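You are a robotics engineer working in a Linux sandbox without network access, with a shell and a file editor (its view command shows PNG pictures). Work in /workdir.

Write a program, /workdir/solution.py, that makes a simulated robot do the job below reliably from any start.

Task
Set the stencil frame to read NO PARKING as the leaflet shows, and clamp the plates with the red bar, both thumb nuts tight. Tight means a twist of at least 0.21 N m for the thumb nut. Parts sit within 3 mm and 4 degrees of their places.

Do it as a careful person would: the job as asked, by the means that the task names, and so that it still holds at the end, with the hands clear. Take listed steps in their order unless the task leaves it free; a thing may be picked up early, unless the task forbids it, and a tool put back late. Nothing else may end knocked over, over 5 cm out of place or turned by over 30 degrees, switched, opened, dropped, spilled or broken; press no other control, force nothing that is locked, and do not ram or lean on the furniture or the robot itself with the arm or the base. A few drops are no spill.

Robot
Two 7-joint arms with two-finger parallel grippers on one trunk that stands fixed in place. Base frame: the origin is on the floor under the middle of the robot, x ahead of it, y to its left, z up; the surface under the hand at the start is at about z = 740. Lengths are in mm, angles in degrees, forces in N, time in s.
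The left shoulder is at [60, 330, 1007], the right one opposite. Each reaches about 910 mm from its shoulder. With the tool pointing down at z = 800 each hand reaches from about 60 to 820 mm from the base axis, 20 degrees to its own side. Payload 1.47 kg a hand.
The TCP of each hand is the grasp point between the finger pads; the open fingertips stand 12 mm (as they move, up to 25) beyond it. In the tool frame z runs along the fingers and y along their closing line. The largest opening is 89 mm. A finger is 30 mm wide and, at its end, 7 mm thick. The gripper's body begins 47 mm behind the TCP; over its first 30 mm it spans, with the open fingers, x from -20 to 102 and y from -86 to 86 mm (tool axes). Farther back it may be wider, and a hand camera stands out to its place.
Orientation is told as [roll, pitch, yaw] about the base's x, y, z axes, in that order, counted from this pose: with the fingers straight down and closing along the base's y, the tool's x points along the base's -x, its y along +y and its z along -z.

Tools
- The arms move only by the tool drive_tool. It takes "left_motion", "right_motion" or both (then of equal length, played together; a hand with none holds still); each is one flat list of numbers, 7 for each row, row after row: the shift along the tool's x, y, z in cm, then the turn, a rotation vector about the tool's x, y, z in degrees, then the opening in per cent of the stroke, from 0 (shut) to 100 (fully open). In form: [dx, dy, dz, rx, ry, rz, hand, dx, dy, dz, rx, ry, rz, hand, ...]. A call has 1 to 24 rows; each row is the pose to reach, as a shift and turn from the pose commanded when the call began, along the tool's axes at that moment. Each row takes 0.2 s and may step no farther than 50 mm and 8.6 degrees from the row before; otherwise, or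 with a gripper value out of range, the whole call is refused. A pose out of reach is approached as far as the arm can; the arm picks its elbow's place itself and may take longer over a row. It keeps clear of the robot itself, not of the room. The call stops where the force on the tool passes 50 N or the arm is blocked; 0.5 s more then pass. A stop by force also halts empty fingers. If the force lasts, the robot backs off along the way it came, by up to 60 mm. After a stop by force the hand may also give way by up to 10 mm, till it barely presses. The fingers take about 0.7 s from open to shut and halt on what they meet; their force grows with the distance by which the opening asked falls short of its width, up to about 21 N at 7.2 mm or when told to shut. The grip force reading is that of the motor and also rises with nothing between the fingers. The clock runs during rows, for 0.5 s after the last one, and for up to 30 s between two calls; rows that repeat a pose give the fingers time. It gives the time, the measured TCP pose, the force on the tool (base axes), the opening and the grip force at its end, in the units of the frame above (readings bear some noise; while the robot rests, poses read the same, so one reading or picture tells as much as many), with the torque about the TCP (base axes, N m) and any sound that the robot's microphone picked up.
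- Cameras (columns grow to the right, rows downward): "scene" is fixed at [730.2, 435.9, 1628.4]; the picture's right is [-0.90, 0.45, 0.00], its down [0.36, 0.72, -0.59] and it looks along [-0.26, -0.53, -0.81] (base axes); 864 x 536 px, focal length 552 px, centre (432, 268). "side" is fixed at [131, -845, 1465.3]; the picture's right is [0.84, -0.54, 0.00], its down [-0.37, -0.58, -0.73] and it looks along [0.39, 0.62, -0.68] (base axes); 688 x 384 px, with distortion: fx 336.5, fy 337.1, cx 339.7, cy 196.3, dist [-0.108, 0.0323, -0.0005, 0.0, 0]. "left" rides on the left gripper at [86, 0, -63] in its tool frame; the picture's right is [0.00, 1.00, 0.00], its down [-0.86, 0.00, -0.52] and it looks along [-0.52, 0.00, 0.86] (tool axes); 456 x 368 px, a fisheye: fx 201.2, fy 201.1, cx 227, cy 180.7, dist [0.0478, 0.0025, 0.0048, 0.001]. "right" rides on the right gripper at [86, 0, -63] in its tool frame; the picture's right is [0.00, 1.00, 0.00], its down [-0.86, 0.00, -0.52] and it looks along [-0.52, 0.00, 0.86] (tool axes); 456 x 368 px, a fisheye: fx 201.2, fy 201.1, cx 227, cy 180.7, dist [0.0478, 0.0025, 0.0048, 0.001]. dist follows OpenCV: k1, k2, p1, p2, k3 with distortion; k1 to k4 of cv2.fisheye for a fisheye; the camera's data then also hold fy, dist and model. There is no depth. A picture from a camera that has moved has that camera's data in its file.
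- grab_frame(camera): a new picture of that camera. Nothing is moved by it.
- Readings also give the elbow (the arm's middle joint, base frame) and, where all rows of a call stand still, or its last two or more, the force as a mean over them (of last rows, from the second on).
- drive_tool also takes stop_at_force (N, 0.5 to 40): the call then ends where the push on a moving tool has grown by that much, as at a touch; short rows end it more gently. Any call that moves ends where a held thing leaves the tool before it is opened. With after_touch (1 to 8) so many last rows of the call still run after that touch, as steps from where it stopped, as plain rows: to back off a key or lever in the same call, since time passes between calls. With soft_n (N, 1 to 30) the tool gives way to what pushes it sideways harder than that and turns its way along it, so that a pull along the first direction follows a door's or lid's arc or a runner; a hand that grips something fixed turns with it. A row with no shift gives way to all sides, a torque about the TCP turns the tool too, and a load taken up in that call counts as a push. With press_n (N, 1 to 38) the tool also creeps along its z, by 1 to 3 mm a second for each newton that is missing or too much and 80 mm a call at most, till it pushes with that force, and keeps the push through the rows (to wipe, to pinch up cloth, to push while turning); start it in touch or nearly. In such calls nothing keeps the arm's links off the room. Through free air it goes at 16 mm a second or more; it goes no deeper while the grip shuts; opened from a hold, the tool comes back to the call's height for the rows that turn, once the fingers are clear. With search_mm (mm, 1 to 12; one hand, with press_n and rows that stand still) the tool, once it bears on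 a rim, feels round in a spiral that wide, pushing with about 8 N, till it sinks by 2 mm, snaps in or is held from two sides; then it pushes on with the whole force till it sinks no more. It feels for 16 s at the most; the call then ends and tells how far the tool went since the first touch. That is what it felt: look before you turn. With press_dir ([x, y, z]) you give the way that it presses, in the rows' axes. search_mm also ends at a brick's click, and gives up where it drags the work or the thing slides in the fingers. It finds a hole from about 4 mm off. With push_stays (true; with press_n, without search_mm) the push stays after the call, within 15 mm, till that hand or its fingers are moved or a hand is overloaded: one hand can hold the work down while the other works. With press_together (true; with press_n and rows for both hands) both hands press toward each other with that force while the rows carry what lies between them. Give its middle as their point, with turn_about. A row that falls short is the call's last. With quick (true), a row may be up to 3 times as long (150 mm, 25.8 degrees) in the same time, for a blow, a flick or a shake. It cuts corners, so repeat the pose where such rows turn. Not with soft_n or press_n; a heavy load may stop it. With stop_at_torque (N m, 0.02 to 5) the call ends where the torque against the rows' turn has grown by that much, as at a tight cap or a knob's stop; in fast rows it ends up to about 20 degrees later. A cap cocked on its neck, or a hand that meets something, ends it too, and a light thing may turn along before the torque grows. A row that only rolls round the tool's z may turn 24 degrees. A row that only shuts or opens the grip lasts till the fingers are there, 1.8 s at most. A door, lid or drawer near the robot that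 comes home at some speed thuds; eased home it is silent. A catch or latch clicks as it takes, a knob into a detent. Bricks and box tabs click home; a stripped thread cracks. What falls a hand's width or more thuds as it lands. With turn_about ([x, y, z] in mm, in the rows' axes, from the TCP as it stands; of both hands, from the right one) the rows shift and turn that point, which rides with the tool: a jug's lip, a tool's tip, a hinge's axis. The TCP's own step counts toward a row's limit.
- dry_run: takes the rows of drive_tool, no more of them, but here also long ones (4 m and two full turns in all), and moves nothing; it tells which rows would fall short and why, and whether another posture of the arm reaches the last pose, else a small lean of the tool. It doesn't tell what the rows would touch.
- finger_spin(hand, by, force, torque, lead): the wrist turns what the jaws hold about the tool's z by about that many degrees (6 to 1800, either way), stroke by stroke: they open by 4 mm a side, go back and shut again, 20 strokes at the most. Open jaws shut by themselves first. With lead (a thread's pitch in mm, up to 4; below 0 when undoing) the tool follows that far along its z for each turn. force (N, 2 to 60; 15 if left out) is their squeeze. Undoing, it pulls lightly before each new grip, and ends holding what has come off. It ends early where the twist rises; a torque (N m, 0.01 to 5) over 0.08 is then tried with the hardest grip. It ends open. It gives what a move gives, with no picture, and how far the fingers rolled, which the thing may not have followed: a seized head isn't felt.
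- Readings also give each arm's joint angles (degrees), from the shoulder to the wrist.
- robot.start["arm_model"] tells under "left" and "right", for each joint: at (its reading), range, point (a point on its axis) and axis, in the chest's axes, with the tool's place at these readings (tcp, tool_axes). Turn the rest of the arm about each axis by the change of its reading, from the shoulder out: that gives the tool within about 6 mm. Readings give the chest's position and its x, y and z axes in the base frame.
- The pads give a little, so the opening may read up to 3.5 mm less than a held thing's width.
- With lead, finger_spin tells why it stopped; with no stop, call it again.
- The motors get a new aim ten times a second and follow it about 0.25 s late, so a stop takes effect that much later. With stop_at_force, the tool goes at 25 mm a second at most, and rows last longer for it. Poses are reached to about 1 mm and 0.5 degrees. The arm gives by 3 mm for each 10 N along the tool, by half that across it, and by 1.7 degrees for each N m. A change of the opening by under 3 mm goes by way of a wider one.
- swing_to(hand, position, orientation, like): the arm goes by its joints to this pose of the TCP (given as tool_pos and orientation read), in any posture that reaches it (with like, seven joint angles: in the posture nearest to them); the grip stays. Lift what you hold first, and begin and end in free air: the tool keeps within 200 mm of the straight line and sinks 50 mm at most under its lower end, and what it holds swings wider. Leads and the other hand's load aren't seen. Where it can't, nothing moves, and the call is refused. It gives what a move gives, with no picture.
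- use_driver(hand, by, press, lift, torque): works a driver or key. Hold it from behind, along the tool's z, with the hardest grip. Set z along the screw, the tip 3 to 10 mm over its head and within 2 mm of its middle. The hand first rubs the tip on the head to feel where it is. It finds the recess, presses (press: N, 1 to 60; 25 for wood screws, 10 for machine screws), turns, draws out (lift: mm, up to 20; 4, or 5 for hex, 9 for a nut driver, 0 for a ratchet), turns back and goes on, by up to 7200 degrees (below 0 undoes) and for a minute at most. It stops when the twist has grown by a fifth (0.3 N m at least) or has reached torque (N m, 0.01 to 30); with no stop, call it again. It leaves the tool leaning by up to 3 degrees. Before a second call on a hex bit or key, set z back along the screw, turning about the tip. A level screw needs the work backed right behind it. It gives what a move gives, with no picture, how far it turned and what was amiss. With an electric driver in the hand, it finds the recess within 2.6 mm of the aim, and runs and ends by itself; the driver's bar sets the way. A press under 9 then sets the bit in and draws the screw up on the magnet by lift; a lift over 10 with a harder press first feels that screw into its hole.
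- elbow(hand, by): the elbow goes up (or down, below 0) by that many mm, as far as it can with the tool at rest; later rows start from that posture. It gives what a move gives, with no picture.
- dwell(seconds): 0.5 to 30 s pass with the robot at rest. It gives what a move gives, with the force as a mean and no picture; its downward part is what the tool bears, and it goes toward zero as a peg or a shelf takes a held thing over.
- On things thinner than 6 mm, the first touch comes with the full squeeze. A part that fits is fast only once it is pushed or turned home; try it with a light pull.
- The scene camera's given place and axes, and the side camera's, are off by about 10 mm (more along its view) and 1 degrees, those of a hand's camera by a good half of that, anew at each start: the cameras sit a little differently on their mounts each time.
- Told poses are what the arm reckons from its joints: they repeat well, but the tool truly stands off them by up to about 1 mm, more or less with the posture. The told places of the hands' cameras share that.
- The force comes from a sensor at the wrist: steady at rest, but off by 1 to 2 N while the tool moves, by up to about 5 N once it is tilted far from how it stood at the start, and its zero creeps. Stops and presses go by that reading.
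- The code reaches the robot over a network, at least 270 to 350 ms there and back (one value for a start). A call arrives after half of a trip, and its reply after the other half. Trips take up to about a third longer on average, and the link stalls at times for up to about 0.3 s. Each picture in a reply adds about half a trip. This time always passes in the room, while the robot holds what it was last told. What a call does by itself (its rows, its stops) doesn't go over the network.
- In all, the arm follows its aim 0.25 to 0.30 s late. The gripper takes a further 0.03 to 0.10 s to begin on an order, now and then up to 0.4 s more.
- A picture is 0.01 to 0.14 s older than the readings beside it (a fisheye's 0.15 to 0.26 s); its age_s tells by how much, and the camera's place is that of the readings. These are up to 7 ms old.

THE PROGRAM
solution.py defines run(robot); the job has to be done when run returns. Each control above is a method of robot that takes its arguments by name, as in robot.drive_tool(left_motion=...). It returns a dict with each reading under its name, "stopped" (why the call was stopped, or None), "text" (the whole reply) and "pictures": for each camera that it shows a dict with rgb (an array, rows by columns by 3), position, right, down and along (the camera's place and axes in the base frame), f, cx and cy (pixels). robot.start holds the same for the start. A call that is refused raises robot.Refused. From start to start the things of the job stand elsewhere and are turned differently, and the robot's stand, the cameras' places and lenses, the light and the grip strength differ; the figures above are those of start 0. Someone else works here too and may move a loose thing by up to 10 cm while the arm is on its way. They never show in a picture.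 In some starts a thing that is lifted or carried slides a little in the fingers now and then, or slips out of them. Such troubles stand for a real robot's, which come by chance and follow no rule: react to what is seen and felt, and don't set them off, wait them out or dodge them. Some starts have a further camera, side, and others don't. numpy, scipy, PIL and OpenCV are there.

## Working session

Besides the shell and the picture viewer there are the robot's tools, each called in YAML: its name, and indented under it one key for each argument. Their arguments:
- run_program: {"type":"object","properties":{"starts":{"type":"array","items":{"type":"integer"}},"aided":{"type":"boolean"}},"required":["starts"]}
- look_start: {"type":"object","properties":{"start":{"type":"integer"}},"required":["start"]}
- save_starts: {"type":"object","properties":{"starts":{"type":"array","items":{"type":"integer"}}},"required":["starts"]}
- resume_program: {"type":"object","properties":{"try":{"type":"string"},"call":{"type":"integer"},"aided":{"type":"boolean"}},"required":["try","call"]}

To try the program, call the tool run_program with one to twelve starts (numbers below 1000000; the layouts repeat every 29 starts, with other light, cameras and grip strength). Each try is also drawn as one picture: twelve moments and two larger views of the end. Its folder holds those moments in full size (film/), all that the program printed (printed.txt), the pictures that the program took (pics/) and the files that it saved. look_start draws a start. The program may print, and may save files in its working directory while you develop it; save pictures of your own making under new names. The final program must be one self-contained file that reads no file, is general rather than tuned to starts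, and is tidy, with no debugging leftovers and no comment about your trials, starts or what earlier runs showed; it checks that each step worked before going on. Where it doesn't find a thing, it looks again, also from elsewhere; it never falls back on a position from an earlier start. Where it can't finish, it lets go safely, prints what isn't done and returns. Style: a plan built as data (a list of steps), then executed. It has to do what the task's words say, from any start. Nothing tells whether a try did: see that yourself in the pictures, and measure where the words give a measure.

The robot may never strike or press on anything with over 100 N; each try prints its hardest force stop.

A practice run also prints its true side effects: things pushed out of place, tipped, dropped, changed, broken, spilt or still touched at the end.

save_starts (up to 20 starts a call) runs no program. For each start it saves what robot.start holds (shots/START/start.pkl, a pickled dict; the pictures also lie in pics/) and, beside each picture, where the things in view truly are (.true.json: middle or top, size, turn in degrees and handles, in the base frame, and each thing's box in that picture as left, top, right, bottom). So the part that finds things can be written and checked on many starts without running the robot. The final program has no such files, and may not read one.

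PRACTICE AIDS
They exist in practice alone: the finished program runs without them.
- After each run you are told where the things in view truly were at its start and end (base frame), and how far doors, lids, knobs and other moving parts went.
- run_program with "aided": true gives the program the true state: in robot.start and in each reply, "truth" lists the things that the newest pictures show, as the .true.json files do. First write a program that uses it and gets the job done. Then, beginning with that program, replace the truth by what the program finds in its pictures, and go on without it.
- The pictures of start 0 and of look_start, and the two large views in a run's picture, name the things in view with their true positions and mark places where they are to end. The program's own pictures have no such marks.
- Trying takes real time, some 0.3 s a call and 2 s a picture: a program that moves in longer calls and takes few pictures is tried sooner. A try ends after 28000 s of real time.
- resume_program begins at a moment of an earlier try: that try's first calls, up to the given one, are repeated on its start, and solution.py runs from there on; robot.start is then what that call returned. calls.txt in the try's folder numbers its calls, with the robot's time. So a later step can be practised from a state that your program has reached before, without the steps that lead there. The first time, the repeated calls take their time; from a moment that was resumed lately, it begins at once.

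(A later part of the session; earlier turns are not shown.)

run_program:
  starts: [29012,29013,29014,29015,29016,29017,29018,29019,29020,29021,29022,29023]

```text
start 29012: the program ran to its end; ended at 916 s after 289 calls; force stops 0; side effects: none; picture: runs/037_start29012/film.png
truly, at the start (base frame, mm): stencil frame middle [398.0, -43.0, 758.0], turned -92.0 degrees; letter n plate middle [542.0, 241.0, 750.0], turned -99.0 degrees; letter o plate middle [690.0, -362.0, 750.0], turned -20.0 degrees; blank plate middle [589.0, 136.0, 750.0], turned -88.0 degrees; letter p plate middle [334.0, 354.0, 750.0], turned -163.0 degrees; letter a plate middle [564.0, -184.0, 750.0], turned -67.0 degrees; letter r plate middle [659.0, 330.0, 750.0], turned 41.0 degrees; letter k plate middle [530.0, 35.0, 750.0], turned -85.0 degrees; letter i plate middle [565.0, -376.0, 750.0], turned 86.0 degrees; letter n plate middle [539.0, -291.0, 750.0], turned -86.0 degrees; letter g plate middle [571.0, -54.0, 750.0], turned 52.0 degrees; clamp bar middle [282.0, -32.0, 748.0], turned 88.0 degrees; thumb nut middle [629.0, 242.0, 749.0], turned -58.0 degrees; thumb nut middle [304.0, -469.0, 749.0], turned 174.0 degrees; leaflet middle [792.0, -20.0, 873.0], turned -80.0 degrees
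truly, at the end (base frame, mm): stencil frame middle [397.0, -43.0, 758.0], turned -92.0 degrees; letter n plate middle [405.0, 187.0, 755.0], turned -92.0 degrees; letter o plate middle [403.0, 136.0, 755.0], turned -92.0 degrees; blank plate middle [402.0, 85.0, 755.0], turned -92.0 degrees; letter p plate middle [400.0, 34.0, 755.0], turned -92.0 degrees; letter a plate middle [398.0, -17.0, 755.0], turned -92.0 degrees; letter r plate middle [396.0, -68.0, 755.0], turned -92.0 degrees; letter k plate middle [395.0, -119.0, 755.0], turned -92.0 degrees; letter i plate middle [393.0, -170.0, 755.0], turned -92.0 degrees; letter n plate middle [391.0, -221.0, 755.0], turned -92.0 degrees; letter g plate middle [389.0, -272.0, 755.0], turned -92.0 degrees; clamp bar middle [364.0, -41.0, 755.0], turned 88.0 degrees; thumb nut middle [372.0, 229.0, 772.0], turned -27.0 degrees; thumb nut middle [354.0, -312.0, 772.0], turned 124.0 degrees
set plate 7, 'K': the fingers closed on nothing
set plate 7, 'K': the part does not lie where it was seen
The frame reads NO PARKING and is clamped.

start 29013: the program ran to its end; ended at 1020 s after 336 calls; force stops 0; side effects: none; picture: runs/037_start29013/film.png
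truly, at the start (base frame, mm): stencil frame middle [413.0, 34.0, 758.0], turned -90.0 degrees; letter n plate middle [570.0, 426.0, 750.0], turned 111.0 degrees; letter o plate middle [543.0, -132.0, 750.0], turned -90.0 degrees; blank plate middle [542.0, 184.0, 750.0], turned -100.0 degrees; letter p plate middle [365.0, 414.0, 750.0], turned 161.0 degrees; letter a plate middle [578.0, -212.0, 750.0], turned -92.0 degrees; letter r plate middle [605.0, 272.0, 750.0], turned 78.0 degrees; letter k plate middle [557.0, 95.0, 750.0], turned -113.0 degrees; letter i plate middle [427.0, -425.0, 750.0], turned -33.0 degrees; letter n plate middle [670.0, -299.0, 750.0], turned 65.0 degrees; letter g plate middle [520.0, -42.0, 750.0], turned 18.0 degrees; clamp bar middle [257.0, -148.0, 748.0], turned -91.0 degrees; thumb nut middle [303.0, 294.0, 749.0], turned 67.0 degrees; thumb nut middle [347.0, -419.0, 749.0], turned 87.0 degrees; leaflet middle [793.0, 8.0, 873.0], turned -94.0 degrees
truly, at the end (base frame, mm): stencil frame middle [412.0, 32.0, 758.0], turned -90.0 degrees; letter n plate middle [414.0, 262.0, 755.0], turned -90.0 degrees; letter o plate middle [413.0, 211.0, 755.0], turned -90.0 degrees; blank plate middle [413.0, 160.0, 755.0], turned -90.0 degrees; letter p plate middle [413.0, 109.0, 755.0], turned -90.0 degrees; letter a plate middle [412.0, 58.0, 755.0], turned -90.0 degrees; letter r plate middle [412.0, 7.0, 755.0], turned -90.0 degrees; letter k plate middle [411.0, -44.0, 755.0], turned -90.0 degrees; letter i plate middle [411.0, -95.0, 755.0], turned -91.0 degrees; letter n plate middle [411.0, -146.0, 755.0], turned -90.0 degrees; letter g plate middle [410.0, -197.0, 755.0], turned -91.0 degrees; clamp bar middle [378.0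, 33.0, 755.0], turned -90.0 degrees; thumb nut middle [376.0, -239.0, 772.0], turned 169.0 degrees; thumb nut middle [379.0, 303.0, 772.0], turned 91.0 degrees
set plate 5, 'A': the part does not lie where it was seen
set plate 6, 'R': the move was stopped: stopped in row 10 (left hand): the held thing left the tool; the commanded pose is now the measured one
set plate 6, 'R': the part does not lie where it was seen
set plate 9, 'N': the move was stopped: stopped in row 20 (right hand): the held thing left the tool; the commanded pose is now the measured one
set plate 9, 'N': the part does not lie where it was seen
lay the bar over the studs: the move was stopped: stopped in row 1 (left hand): the held thing left the tool; the commanded pose is now the measured one
The frame reads NO PARKING and is clamped.

start 29014: the program ran to its end; ended at 910 s after 294 calls; force stops 0; side effects: none; picture: runs/037_start29014/film.png
truly, at the start (base frame, mm): stencil frame middle [503.0, -63.0, 758.0], turned -86.0 degrees; letter n plate middle [704.0, 174.0, 750.0], turned -95.0 degrees; letter o plate middle [646.0, -264.0, 750.0], turned -170.0 degrees; blank plate middle [696.0, 84.0, 750.0], turned -97.0 degrees; letter p plate middle [527.0, 311.0, 750.0], turned -76.0 degrees; letter a plate middle [670.0, -399.0, 750.0], turned 164.0 degrees; letter r plate middle [695.0, 291.0, 750.0], turned -174.0 degrees; letter k plate middle [638.0, 11.0, 750.0], turned -94.0 degrees; letter i plate middle [526.0, -495.0, 750.0], turned -14.0 degrees; letter n plate middle [771.0, -333.0, 750.0], turned 75.0 degrees; letter g plate middle [650.0, -85.0, 750.0], turned -66.0 degrees; clamp bar middle [393.0, -85.0, 748.0], turned -92.0 degrees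; thumb nut middle [348.0, 318.0, 749.0], turned 20.0 degrees; thumb nut middle [339.0, -196.0, 749.0], turned -31.0 degrees
truly, at the end (base frame, mm): stencil frame middle [502.0, -63.0, 758.0], turned -86.0 degrees; letter n plate middle [487.0, 166.0, 755.0], turned -86.0 degrees; letter o plate middle [490.0, 115.0, 755.0], turned -86.0 degrees; blank plate middle [493.0, 64.0, 755.0], turned -86.0 degrees; letter p plate middle [497.0, 13.0, 755.0], turned -86.0 degrees; letter a plate middle [500.0, -37.0, 755.0], turned -86.0 degrees; letter r plate middle [504.0, -89.0, 755.0], turned -86.0 degrees; letter k plate middle [507.0, -139.0, 755.0], turned -86.0 degrees; letter i plate middle [510.0, -190.0, 755.0], turned -86.0 degrees; letter n plate middle [514.0, -241.0, 755.0], turned -86.0 degrees; letter g plate middle [518.0, -292.0, 755.0], turned -86.0 degrees; clamp bar middle [468.0, -66.0, 755.0], turned -86.0 degrees; thumb nut middle [450.0, 205.0, 772.0], turned -53.0 degrees; thumb nut middle [486.0, -336.0, 772.0], turned 52.0 degrees
The frame reads NO PARKING and is clamped.

start 29015: the program ran to its end; ended at 879 s after 285 calls; force stops 0; side effects: none; picture: runs/037_start29015/film.png
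truly, at the start (base frame, mm): stencil frame middle [558.0, -50.0, 758.0], turned -90.0 degrees; letter n plate middle [571.0, 408.0, 750.0], turned -9.0 degrees; letter o plate middle [717.0, -187.0, 750.0], turned -95.0 degrees; blank plate middle [676.0, 111.0, 750.0], turned -76.0 degrees; letter p plate middle [715.0, 384.0, 750.0], turned -146.0 degrees; letter a plate middle [706.0, -283.0, 750.0], turned -24.0 degrees; letter r plate middle [679.0, 216.0, 750.0], turned 19.0 degrees; letter k plate middle [700.0, 7.0, 750.0], turned -69.0 degrees; letter i plate middle [492.0, -441.0, 750.0], turned -114.0 degrees; letter n plate middle [821.0, -384.0, 750.0], turned -30.0 degrees; letter g plate middle [709.0, -96.0, 750.0], turned 52.0 degrees; clamp bar middle [413.0, -14.0, 748.0], turned -85.0 degrees; thumb nut middle [529.0, 323.0, 749.0], turned 97.0 degrees; thumb nut middle [491.0, -535.0, 749.0], turned -45.0 degrees
truly, at the end (base frame, mm): stencil frame middle [557.0, -51.0, 758.0], turned -90.0 degrees; letter n plate middle [557.0, 179.0, 755.0], turned -90.0 degrees; letter o plate middle [558.0, 127.0, 755.0], turned -90.0 degrees; blank plate middle [557.0, 76.0, 755.0], turned -90.0 degrees; letter p plate middle [557.0, 26.0, 755.0], turned -90.0 degrees; letter a plate middle [558.0, -25.0, 755.0], turned -90.0 degrees; letter r plate middle [558.0, -76.0, 755.0], turned -90.0 degrees; letter k plate middle [557.0, -128.0, 755.0], turned -90.0 degrees; letter i plate middle [558.0, -179.0, 755.0], turned -90.0 degrees; letter n plate middle [557.0, -230.0, 755.0], turned -90.0 degrees; letter g plate middle [557.0, -280.0, 755.0], turned -90.0 degrees; clamp bar middle [524.0, -51.0, 755.0], turned -90.0 degrees; thumb nut middle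 [523.0, 220.0, 772.0], turned 29.0 degrees; thumb nut middle [523.0, -322.0, 772.0], turned -84.0 degrees
set plate 1, 'N': the part does not lie where it was seen
The frame reads NO PARKING and is clamped.

start 29016: the program ran to its end; ended at 850 s after 278 calls; force stops 0; side effects: none; picture: runs/037_start29016/film.png
truly, at the start (base frame, mm): stencil frame middle [542.0, -30.0, 758.0], turned -91.0 degrees; letter n plate middle [756.0, 167.0, 750.0], turned -160.0 degrees; letter o plate middle [660.0, -236.0, 750.0], turned -37.0 degrees; blank plate middle [658.0, 135.0, 750.0], turned 15.0 degrees; letter p plate middle [482.0, 406.0, 750.0], turned -102.0 degrees; letter a plate middle [765.0, -374.0, 750.0], turned 53.0 degrees; letter r plate middle [638.0, 317.0, 750.0], turned 72.0 degrees; letter k plate middle [729.0, -12.0, 750.0], turned 125.0 degrees; letter i plate middle [560.0, -386.0, 750.0], turned 116.0 degrees; letter n plate middle [637.0, -508.0, 750.0], turned -81.0 degrees; letter g plate middle [663.0, -144.0, 750.0], turned -86.0 degrees; clamp bar middle [415.0, -18.0, 748.0], turned -88.0 degrees; thumb nut middle [427.0, 322.0, 749.0], turned -170.0 degrees; thumb nut middle [499.0, -515.0, 749.0], turned -114.0 degrees
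truly, at the end (base frame, mm): stencil frame middle [539.0, -31.0, 758.0], turned -91.0 degrees; letter n plate middle [544.0, 199.0, 755.0], turned -91.0 degrees; letter o plate middle [543.0, 147.0, 755.0], turned -91.0 degrees; blank plate middle [542.0, 97.0, 755.0], turned -91.0 degrees; letter p plate middle [541.0, 45.0, 755.0], turned -91.0 degrees; letter a plate middle [540.0, -5.0, 755.0], turned -91.0 degrees; letter r plate middle [539.0, -56.0, 755.0], turned -91.0 degrees; letter k plate middle [538.0, -107.0, 755.0], turned -91.0 degrees; letter i plate middle [537.0, -158.0, 755.0], turned -91.0 degrees; letter n plate middle [536.0, -209.0, 755.0], turned -91.0 degrees; letter g plate middle [536.0, -260.0, 755.0], turned -91.0 degrees; clamp bar middle [506.0, -30.0, 755.0], turned -91.0 degrees; thumb nut middle [510.0, 241.0, 772.0], turned -92.0 degrees; thumb nut middle [501.0, -301.0, 772.0], turned -143.0 degrees
The frame reads NO PARKING and is clamped.

start 29017: the program ran to its end; ended at 877 s after 295 calls; force stops 0; side effects: none; picture: runs/037_start29017/film.png
truly, at the start (base frame, mm): stencil frame middle [539.0, -145.0, 758.0], turned -94.0 degrees; letter n plate middle [791.0, 225.0, 750.0], turned -57.0 degrees; letter o plate middle [695.0, -264.0, 750.0], turned -110.0 degrees; blank plate middle [738.0, 37.0, 750.0], turned 0.0 degrees; letter p plate middle [545.0, 256.0, 750.0], turned 144.0 degrees; letter a plate middle [693.0, -366.0, 750.0], turned 116.0 degrees; letter r plate middle [710.0, 341.0, 750.0], turned -114.0 degrees; letter k plate middle [693.0, -48.0, 750.0], turned -90.0 degrees; letter i plate middle [531.0, -579.0, 750.0], turned -171.0 degrees; letter n plate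 middle [770.0, -467.0, 750.0], turned 87.0 degrees; letter g plate middle [704.0, -127.0, 750.0], turned 106.0 degrees; clamp bar middle [428.0, -35.0, 748.0], turned -90.0 degrees; thumb nut middle [657.0, 122.0, 749.0], turned 43.0 degrees; thumb nut middle [450.0, -558.0, 749.0], turned -61.0 degrees
truly, at the end (base frame, mm): stencil frame middle [538.0, -145.0, 758.0], turned -94.0 degrees; letter n plate middle [553.0, 85.0, 755.0], turned -94.0 degrees; letter o plate middle [550.0, 34.0, 755.0], turned -94.0 degrees; blank plate middle [547.0, -18.0, 755.0], turned -94.0 degrees; letter p plate middle [544.0, -69.0, 755.0], turned -94.0 degrees; letter a plate middle [540.0, -120.0, 755.0], turned -94.0 degrees; letter r plate middle [537.0, -170.0, 755.0], turned -94.0 degrees; letter k plate middle [533.0, -221.0, 755.0], turned -94.0 degrees; letter i plate middle [530.0, -272.0, 755.0], turned -94.0 degrees; letter n plate middle [527.0, -323.0, 755.0], turned -94.0 degrees; letter g plate middle [523.0, -373.0, 755.0], turned -94.0 degrees; clamp bar middle [505.0, -143.0, 755.0], turned -94.0 degrees; thumb nut middle [522.0, 128.0, 772.0], turned -8.0 degrees; thumb nut middle [486.0, -413.0, 772.0], turned -136.0 degrees
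set plate 6, 'R': the part does not lie where it was seen
The frame reads NO PARKING and is clamped.

start 29018: the program ran to its end; ended at 910 s after 291 calls; force stops 0; side effects: none; picture: runs/037_start29018/film.png
truly, at the start (base frame, mm): stencil frame middle [447.0, -143.0, 758.0], turned -88.0 degrees; letter n plate middle [645.0, 248.0, 750.0], turned 88.0 degrees; letter o plate middle [589.0, -319.0, 750.0], turned 124.0 degrees; blank plate middle [589.0, 81.0, 750.0], turned 54.0 degrees; letter p plate middle [510.0, 212.0, 750.0], turned -87.0 degrees; letter a plate middle [575.0, -470.0, 750.0], turned -137.0 degrees; letter r plate middle [447.0, 314.0, 750.0], turned 130.0 degrees; letter k plate middle [592.0, -30.0, 750.0], turned -72.0 degrees; letter i plate middle [448.0, -536.0, 750.0], turned 29.0 degrees; letter n plate middle [584.0, -609.0, 750.0], turned 35.0 degrees; letter g plate middle [651.0, -185.0, 750.0], turned -12.0 degrees; clamp bar middle [345.0, -93.0, 748.0], turned -91.0 degrees; thumb nut middle [296.0, 86.0, 749.0], turned -178.0 degrees; thumb nut middle [351.0, -455.0, 749.0], turned -160.0 degrees
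truly, at the end (base frame, mm): stencil frame middle [446.0, -142.0, 758.0], turned -88.0 degrees; letter n plate middle [438.0, 87.0, 755.0], turned -88.0 degrees; letter o plate middle [439.0, 36.0, 755.0], turned -88.0 degrees; blank plate middle [442.0, -15.0, 755.0], turned -88.0 degrees; letter p plate middle [444.0, -66.0, 755.0], turned -88.0 degrees; letter a plate middle [445.0, -117.0, 755.0], turned -88.0 degrees; letter r plate middle [447.0, -168.0, 755.0], turned -88.0 degrees; letter k plate middle [448.0, -219.0, 755.0], turned -88.0 degrees; letter i plate middle [451.0, -270.0, 755.0], turned -88.0 degrees; letter n plate middle [452.0, -321.0, 755.0], turned -88.0 degrees; letter g plate middle [455.0, -372.0, 755.0], turned -88.0 degrees; clamp bar middle [411.0, -144.0, 755.0], turned -88.0 degrees; thumb nut middle [402.0, 127.0, 772.0], turned 96.0 degrees; thumb nut middle [422.0, -415.0, 772.0], turned 137.0 degrees
set plate 3, ' ': the part does not lie where it was seen
The frame reads NO PARKING and is clamped.

start 29019: the program ran to its end; ended at 922 s after 294 calls; force stops 0; side effects: none; picture: runs/037_start29019/film.png
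truly, at the start (base frame, mm): stencil frame middle [551.0, -25.0, 758.0], turned -91.0 degrees; letter n plate middle [716.0, 386.0, 750.0], turned -101.0 degrees; letter o plate middle [672.0, -121.0, 750.0], turned -92.0 degrees; blank plate middle [715.0, 286.0, 750.0], turned -157.0 degrees; letter p plate middle [469.0, 338.0, 750.0], turned 61.0 degrees; letter a plate middle [684.0, -227.0, 750.0], turned -58.0 degrees; letter r plate middle [545.0, 500.0, 750.0], turned -70.0 degrees; letter k plate middle [730.0, 47.0, 750.0], turned -73.0 degrees; letter i plate middle [542.0, -413.0, 750.0], turned 44.0 degrees; letter n plate middle [756.0, -381.0, 750.0], turned -12.0 degrees; letter g plate middle [719.0, -44.0, 750.0], turned -103.0 degrees; clamp bar middle [441.0, -19.0, 748.0], turned -90.0 degrees; thumb nut middle [611.0, 340.0, 749.0], turned 146.0 degrees; thumb nut middle [386.0, -290.0, 749.0], turned -27.0 degrees
truly, at the end (base frame, mm): stencil frame middle [549.0, -25.0, 758.0], turned -92.0 degrees; letter n plate middle [555.0, 204.0, 755.0], turned -92.0 degrees; letter o plate middle [554.0, 154.0, 755.0], turned -92.0 degrees; blank plate middle [553.0, 103.0, 755.0], turned -92.0 degrees; letter p plate middle [551.0, 51.0, 755.0], turned -92.0 degrees; letter a plate middle [550.0, 1.0, 755.0], turned -92.0 degrees; letter r plate middle [548.0, -50.0, 755.0], turned -92.0 degrees; letter k plate middle [547.0, -101.0, 755.0], turned -91.0 degrees; letter i plate middle [545.0, -153.0, 755.0], turned -92.0 degrees; letter n plate middle [544.0, -204.0, 755.0], turned -92.0 degrees; letter g plate middle [542.0, -254.0, 755.0], turned -92.0 degrees; clamp bar middle [513.0, -24.0, 755.0], turned -92.0 degrees; thumb nut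 middle [522.0, 247.0, 772.0], turned 29.0 degrees; thumb nut middle [507.0, -295.0, 772.0], turned 89.0 degrees
The frame reads NO PARKING and is clamped.

start 29020: the program ran to its end; ended at 888 s after 279 calls; force stops 0; side effects: none; picture: runs/037_start29020/film.png
truly, at the start (base frame, mm): stencil frame middle [443.0, -22.0, 758.0], turned -86.0 degrees; letter n plate middle [450.0, 425.0, 750.0], turned 124.0 degrees; letter o plate middle [627.0, -165.0, 750.0], turned -94.0 degrees; blank plate middle [621.0, 165.0, 750.0], turned 12.0 degrees; letter p plate middle [321.0, 348.0, 750.0], turned 37.0 degrees; letter a plate middle [661.0, -411.0, 750.0], turned -137.0 degrees; letter r plate middle [623.0, 369.0, 750.0], turned -153.0 degrees; letter k plate middle [604.0, 57.0, 750.0], turned -103.0 degrees; letter i plate middle [465.0, -440.0, 750.0], turned -33.0 degrees; letter n plate middle [652.0, -269.0, 750.0], turned -75.0 degrees; letter g plate middle [609.0, -50.0, 750.0], turned 74.0 degrees; clamp bar middle [326.0, -8.0, 748.0], turned -90.0 degrees; thumb nut middle [460.0, 331.0, 749.0], turned 65.0 degrees; thumb nut middle [279.0, -188.0, 749.0], turned 32.0 degrees; leaflet middle [827.0, 61.0, 873.0], turned -87.0 degrees
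truly, at the end (base frame, mm): stencil frame middle [442.0, -23.0, 758.0], turned -86.0 degrees; letter n plate middle [426.0, 206.0, 755.0], turned -86.0 degrees; letter o plate middle [429.0, 156.0, 755.0], turned -86.0 degrees; blank plate middle [433.0, 105.0, 755.0], turned -86.0 degrees; letter p plate middle [437.0, 54.0, 755.0], turned -86.0 degrees; letter a plate middle [440.0, 3.0, 755.0], turned -86.0 degrees; letter r plate middle [443.0, -47.0, 755.0], turned -86.0 degrees; letter k plate middle [448.0, -98.0, 755.0], turned -86.0 degrees; letter i plate middle [451.0, -150.0, 755.0], turned -86.0 degrees; letter n plate middle [455.0, -200.0, 755.0], turned -86.0 degrees; letter g plate middle [458.0, -251.0, 755.0], turned -86.0 degrees; clamp bar middle [408.0, -25.0, 755.0], turned -86.0 degrees; thumb nut middle [388.0, 245.0, 772.0], turned -40.0 degrees; thumb nut middle [427.0, -295.0, 772.0], turned -50.0 degrees
The frame reads NO PARKING and is clamped.

start 29021: the program ran to its end; ended at 868 s after 277 calls; force stops 0; side effects: none; picture: runs/037_start29021/film.png
truly, at the start (base frame, mm): stencil frame middle [402.0, -113.0, 758.0], turned -88.0 degrees; letter n plate middle [554.0, 130.0, 750.0], turned -107.0 degrees; letter o plate middle [551.0, -213.0, 750.0], turned -78.0 degrees; blank plate middle [534.0, 33.0, 750.0], turned -77.0 degrees; letter p plate middle [459.0, 347.0, 750.0], turned -114.0 degrees; letter a plate middle [560.0, -312.0, 750.0], turned -93.0 degrees; letter r plate middle [337.0, 254.0, 750.0], turned -108.0 degrees; letter k plate middle [587.0, 242.0, 750.0], turned -119.0 degrees; letter i plate middle [528.0, -494.0, 750.0], turned 133.0 degrees; letter n plate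 middle [683.0, -338.0, 750.0], turned -56.0 degrees; letter g plate middle [540.0, -94.0, 750.0], turned 111.0 degrees; clamp bar middle [274.0, -118.0, 748.0], turned -96.0 degrees; thumb nut middle [252.0, 229.0, 749.0], turned 121.0 degrees; thumb nut middle [330.0, -460.0, 749.0], turned 150.0 degrees; leaflet middle [725.0, -29.0, 873.0], turned -88.0 degrees
truly, at the end (base frame, mm): stencil frame middle [400.0, -113.0, 758.0], turned -88.0 degrees; letter n plate middle [394.0, 117.0, 755.0], turned -88.0 degrees; letter o plate middle [395.0, 66.0, 755.0], turned -88.0 degrees; blank plate middle [397.0, 14.0, 755.0], turned -88.0 degrees; letter p plate middle [399.0, -36.0, 755.0], turned -88.0 degrees; letter a plate middle [400.0, -87.0, 755.0], turned -88.0 degrees; letter r plate middle [401.0, -139.0, 755.0], turned -88.0 degrees; letter k plate middle [403.0, -189.0, 755.0], turned -88.0 degrees; letter i plate middle [405.0, -240.0, 755.0], turned -88.0 degrees; letter n plate middle [406.0, -291.0, 755.0], turned -88.0 degrees; letter g plate middle [408.0, -342.0, 755.0], turned -88.0 degrees; clamp bar middle [366.0, -113.0, 755.0], turned -88.0 degrees; thumb nut middle [358.0, 157.0, 772.0], turned 47.0 degrees; thumb nut middle [375.0, -385.0, 772.0], turned 101.0 degrees
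The frame reads NO PARKING and is clamped.

start 29022: the program ran to its end; ended at 905 s after 294 calls; force stops 0; side effects: none; picture: runs/037_start29022/film.png
truly, at the start (base frame, mm): stencil frame middle [530.0, -57.0, 758.0], turned -91.0 degrees; letter n plate middle [773.0, 222.0, 750.0], turned 108.0 degrees; letter o plate middle [680.0, -194.0, 750.0], turned -108.0 degrees; blank plate middle [656.0, 221.0, 750.0], turned -5.0 degrees; letter p plate middle [564.0, 375.0, 750.0], turned 91.0 degrees; letter a plate middle [652.0, -300.0, 750.0], turned -79.0 degrees; letter r plate middle [743.0, 383.0, 750.0], turned 45.0 degrees; letter k plate middle [729.0, 38.0, 750.0], turned -91.0 degrees; letter i plate middle [562.0, -452.0, 750.0], turned -17.0 degrees; letter n plate middle [419.0, -465.0, 750.0], turned -87.0 degrees; letter g plate middle [661.0, -95.0, 750.0], turned -91.0 degrees; clamp bar middle [413.0, 15.0, 748.0], turned -88.0 degrees; thumb nut middle [458.0, 347.0, 749.0], turned 111.0 degrees; thumb nut middle [691.0, -375.0, 749.0], turned 127.0 degrees
truly, at the end (base frame, mm): stencil frame middle [529.0, -57.0, 758.0], turned -91.0 degrees; letter n plate middle [531.0, 173.0, 755.0], turned -91.0 degrees; letter o plate middle [530.0, 122.0, 755.0], turned -90.0 degrees; blank plate middle [530.0, 70.0, 755.0], turned -91.0 degrees; letter p plate middle [530.0, 19.0, 755.0], turned -90.0 degrees; letter a plate middle [529.0, -31.0, 755.0], turned -91.0 degrees; letter r plate middle [529.0, -82.0, 755.0], turned -90.0 degrees; letter k plate middle [528.0, -133.0, 755.0], turned -91.0 degrees; letter i plate middle [527.0, -184.0, 755.0], turned -91.0 degrees; letter n plate middle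 [526.0, -235.0, 755.0], turned -91.0 degrees; letter g plate middle [526.0, -287.0, 755.0], turned -91.0 degrees; clamp bar middle [495.0, -57.0, 755.0], turned -91.0 degrees; thumb nut middle [498.0, 214.0, 772.0], turned 48.0 degrees; thumb nut middle [492.0, -327.0, 772.0], turned 75.0 degrees
set plate 7, 'K': the part does not lie where it was seen
The frame reads NO PARKING and is clamped.

start 29023: the program ran to its end; ended at 854 s after 274 calls; force stops 0; side effects: none; picture: runs/037_start29023/film.png
truly, at the start (base frame, mm): stencil frame middle [395.0, -73.0, 758.0], turned -93.0 degrees; letter n plate middle [512.0, 311.0, 750.0], turned -4.0 degrees; letter o plate middle [543.0, -232.0, 750.0], turned -90.0 degrees; blank plate middle [547.0, 58.0, 750.0], turned -101.0 degrees; letter p plate middle [387.0, 314.0, 750.0], turned 161.0 degrees; letter a plate middle [600.0, -310.0, 750.0], turned -81.0 degrees; letter r plate middle [666.0, 207.0, 750.0], turned -161.0 degrees; letter k plate middle [560.0, -35.0, 750.0], turned -102.0 degrees; letter i plate middle [565.0, -406.0, 750.0], turned 41.0 degrees; letter n plate middle [424.0, -512.0, 750.0], turned 137.0 degrees; letter g plate middle [529.0, -144.0, 750.0], turned 8.0 degrees; clamp bar middle [289.0, -57.0, 748.0], turned -89.0 degrees; thumb nut middle [289.0, 331.0, 749.0], turned -5.0 degrees; thumb nut middle [321.0, -477.0, 749.0], turned 73.0 degrees; leaflet middle [793.0, -113.0, 873.0], turned -83.0 degrees
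truly, at the end (base frame, mm): stencil frame middle [393.0, -74.0, 758.0], turned -93.0 degrees; letter n plate middle [405.0, 155.0, 755.0], turned -93.0 degrees; letter o plate middle [402.0, 105.0, 755.0], turned -93.0 degrees; blank plate middle [400.0, 53.0, 755.0], turned -93.0 degrees; letter p plate middle [397.0, 3.0, 755.0], turned -93.0 degrees; letter a plate middle [395.0, -48.0, 755.0], turned -93.0 degrees; letter r plate middle [392.0, -99.0, 755.0], turned -93.0 degrees; letter k plate middle [390.0, -150.0, 755.0], turned -93.0 degrees; letter i plate middle [387.0, -201.0, 755.0], turned -93.0 degrees; letter n plate middle [384.0, -252.0, 755.0], turned -93.0 degrees; letter g plate middle [382.0, -303.0, 755.0], turned -93.0 degrees; clamp bar middle [358.0, -72.0, 755.0], turned -93.0 degrees; thumb nut middle [372.0, 199.0, 772.0], turned -159.0 degrees; thumb nut middle [346.0, -343.0, 772.0], turned 20.0 degrees
The frame reads NO PARKING and is clamped.
```

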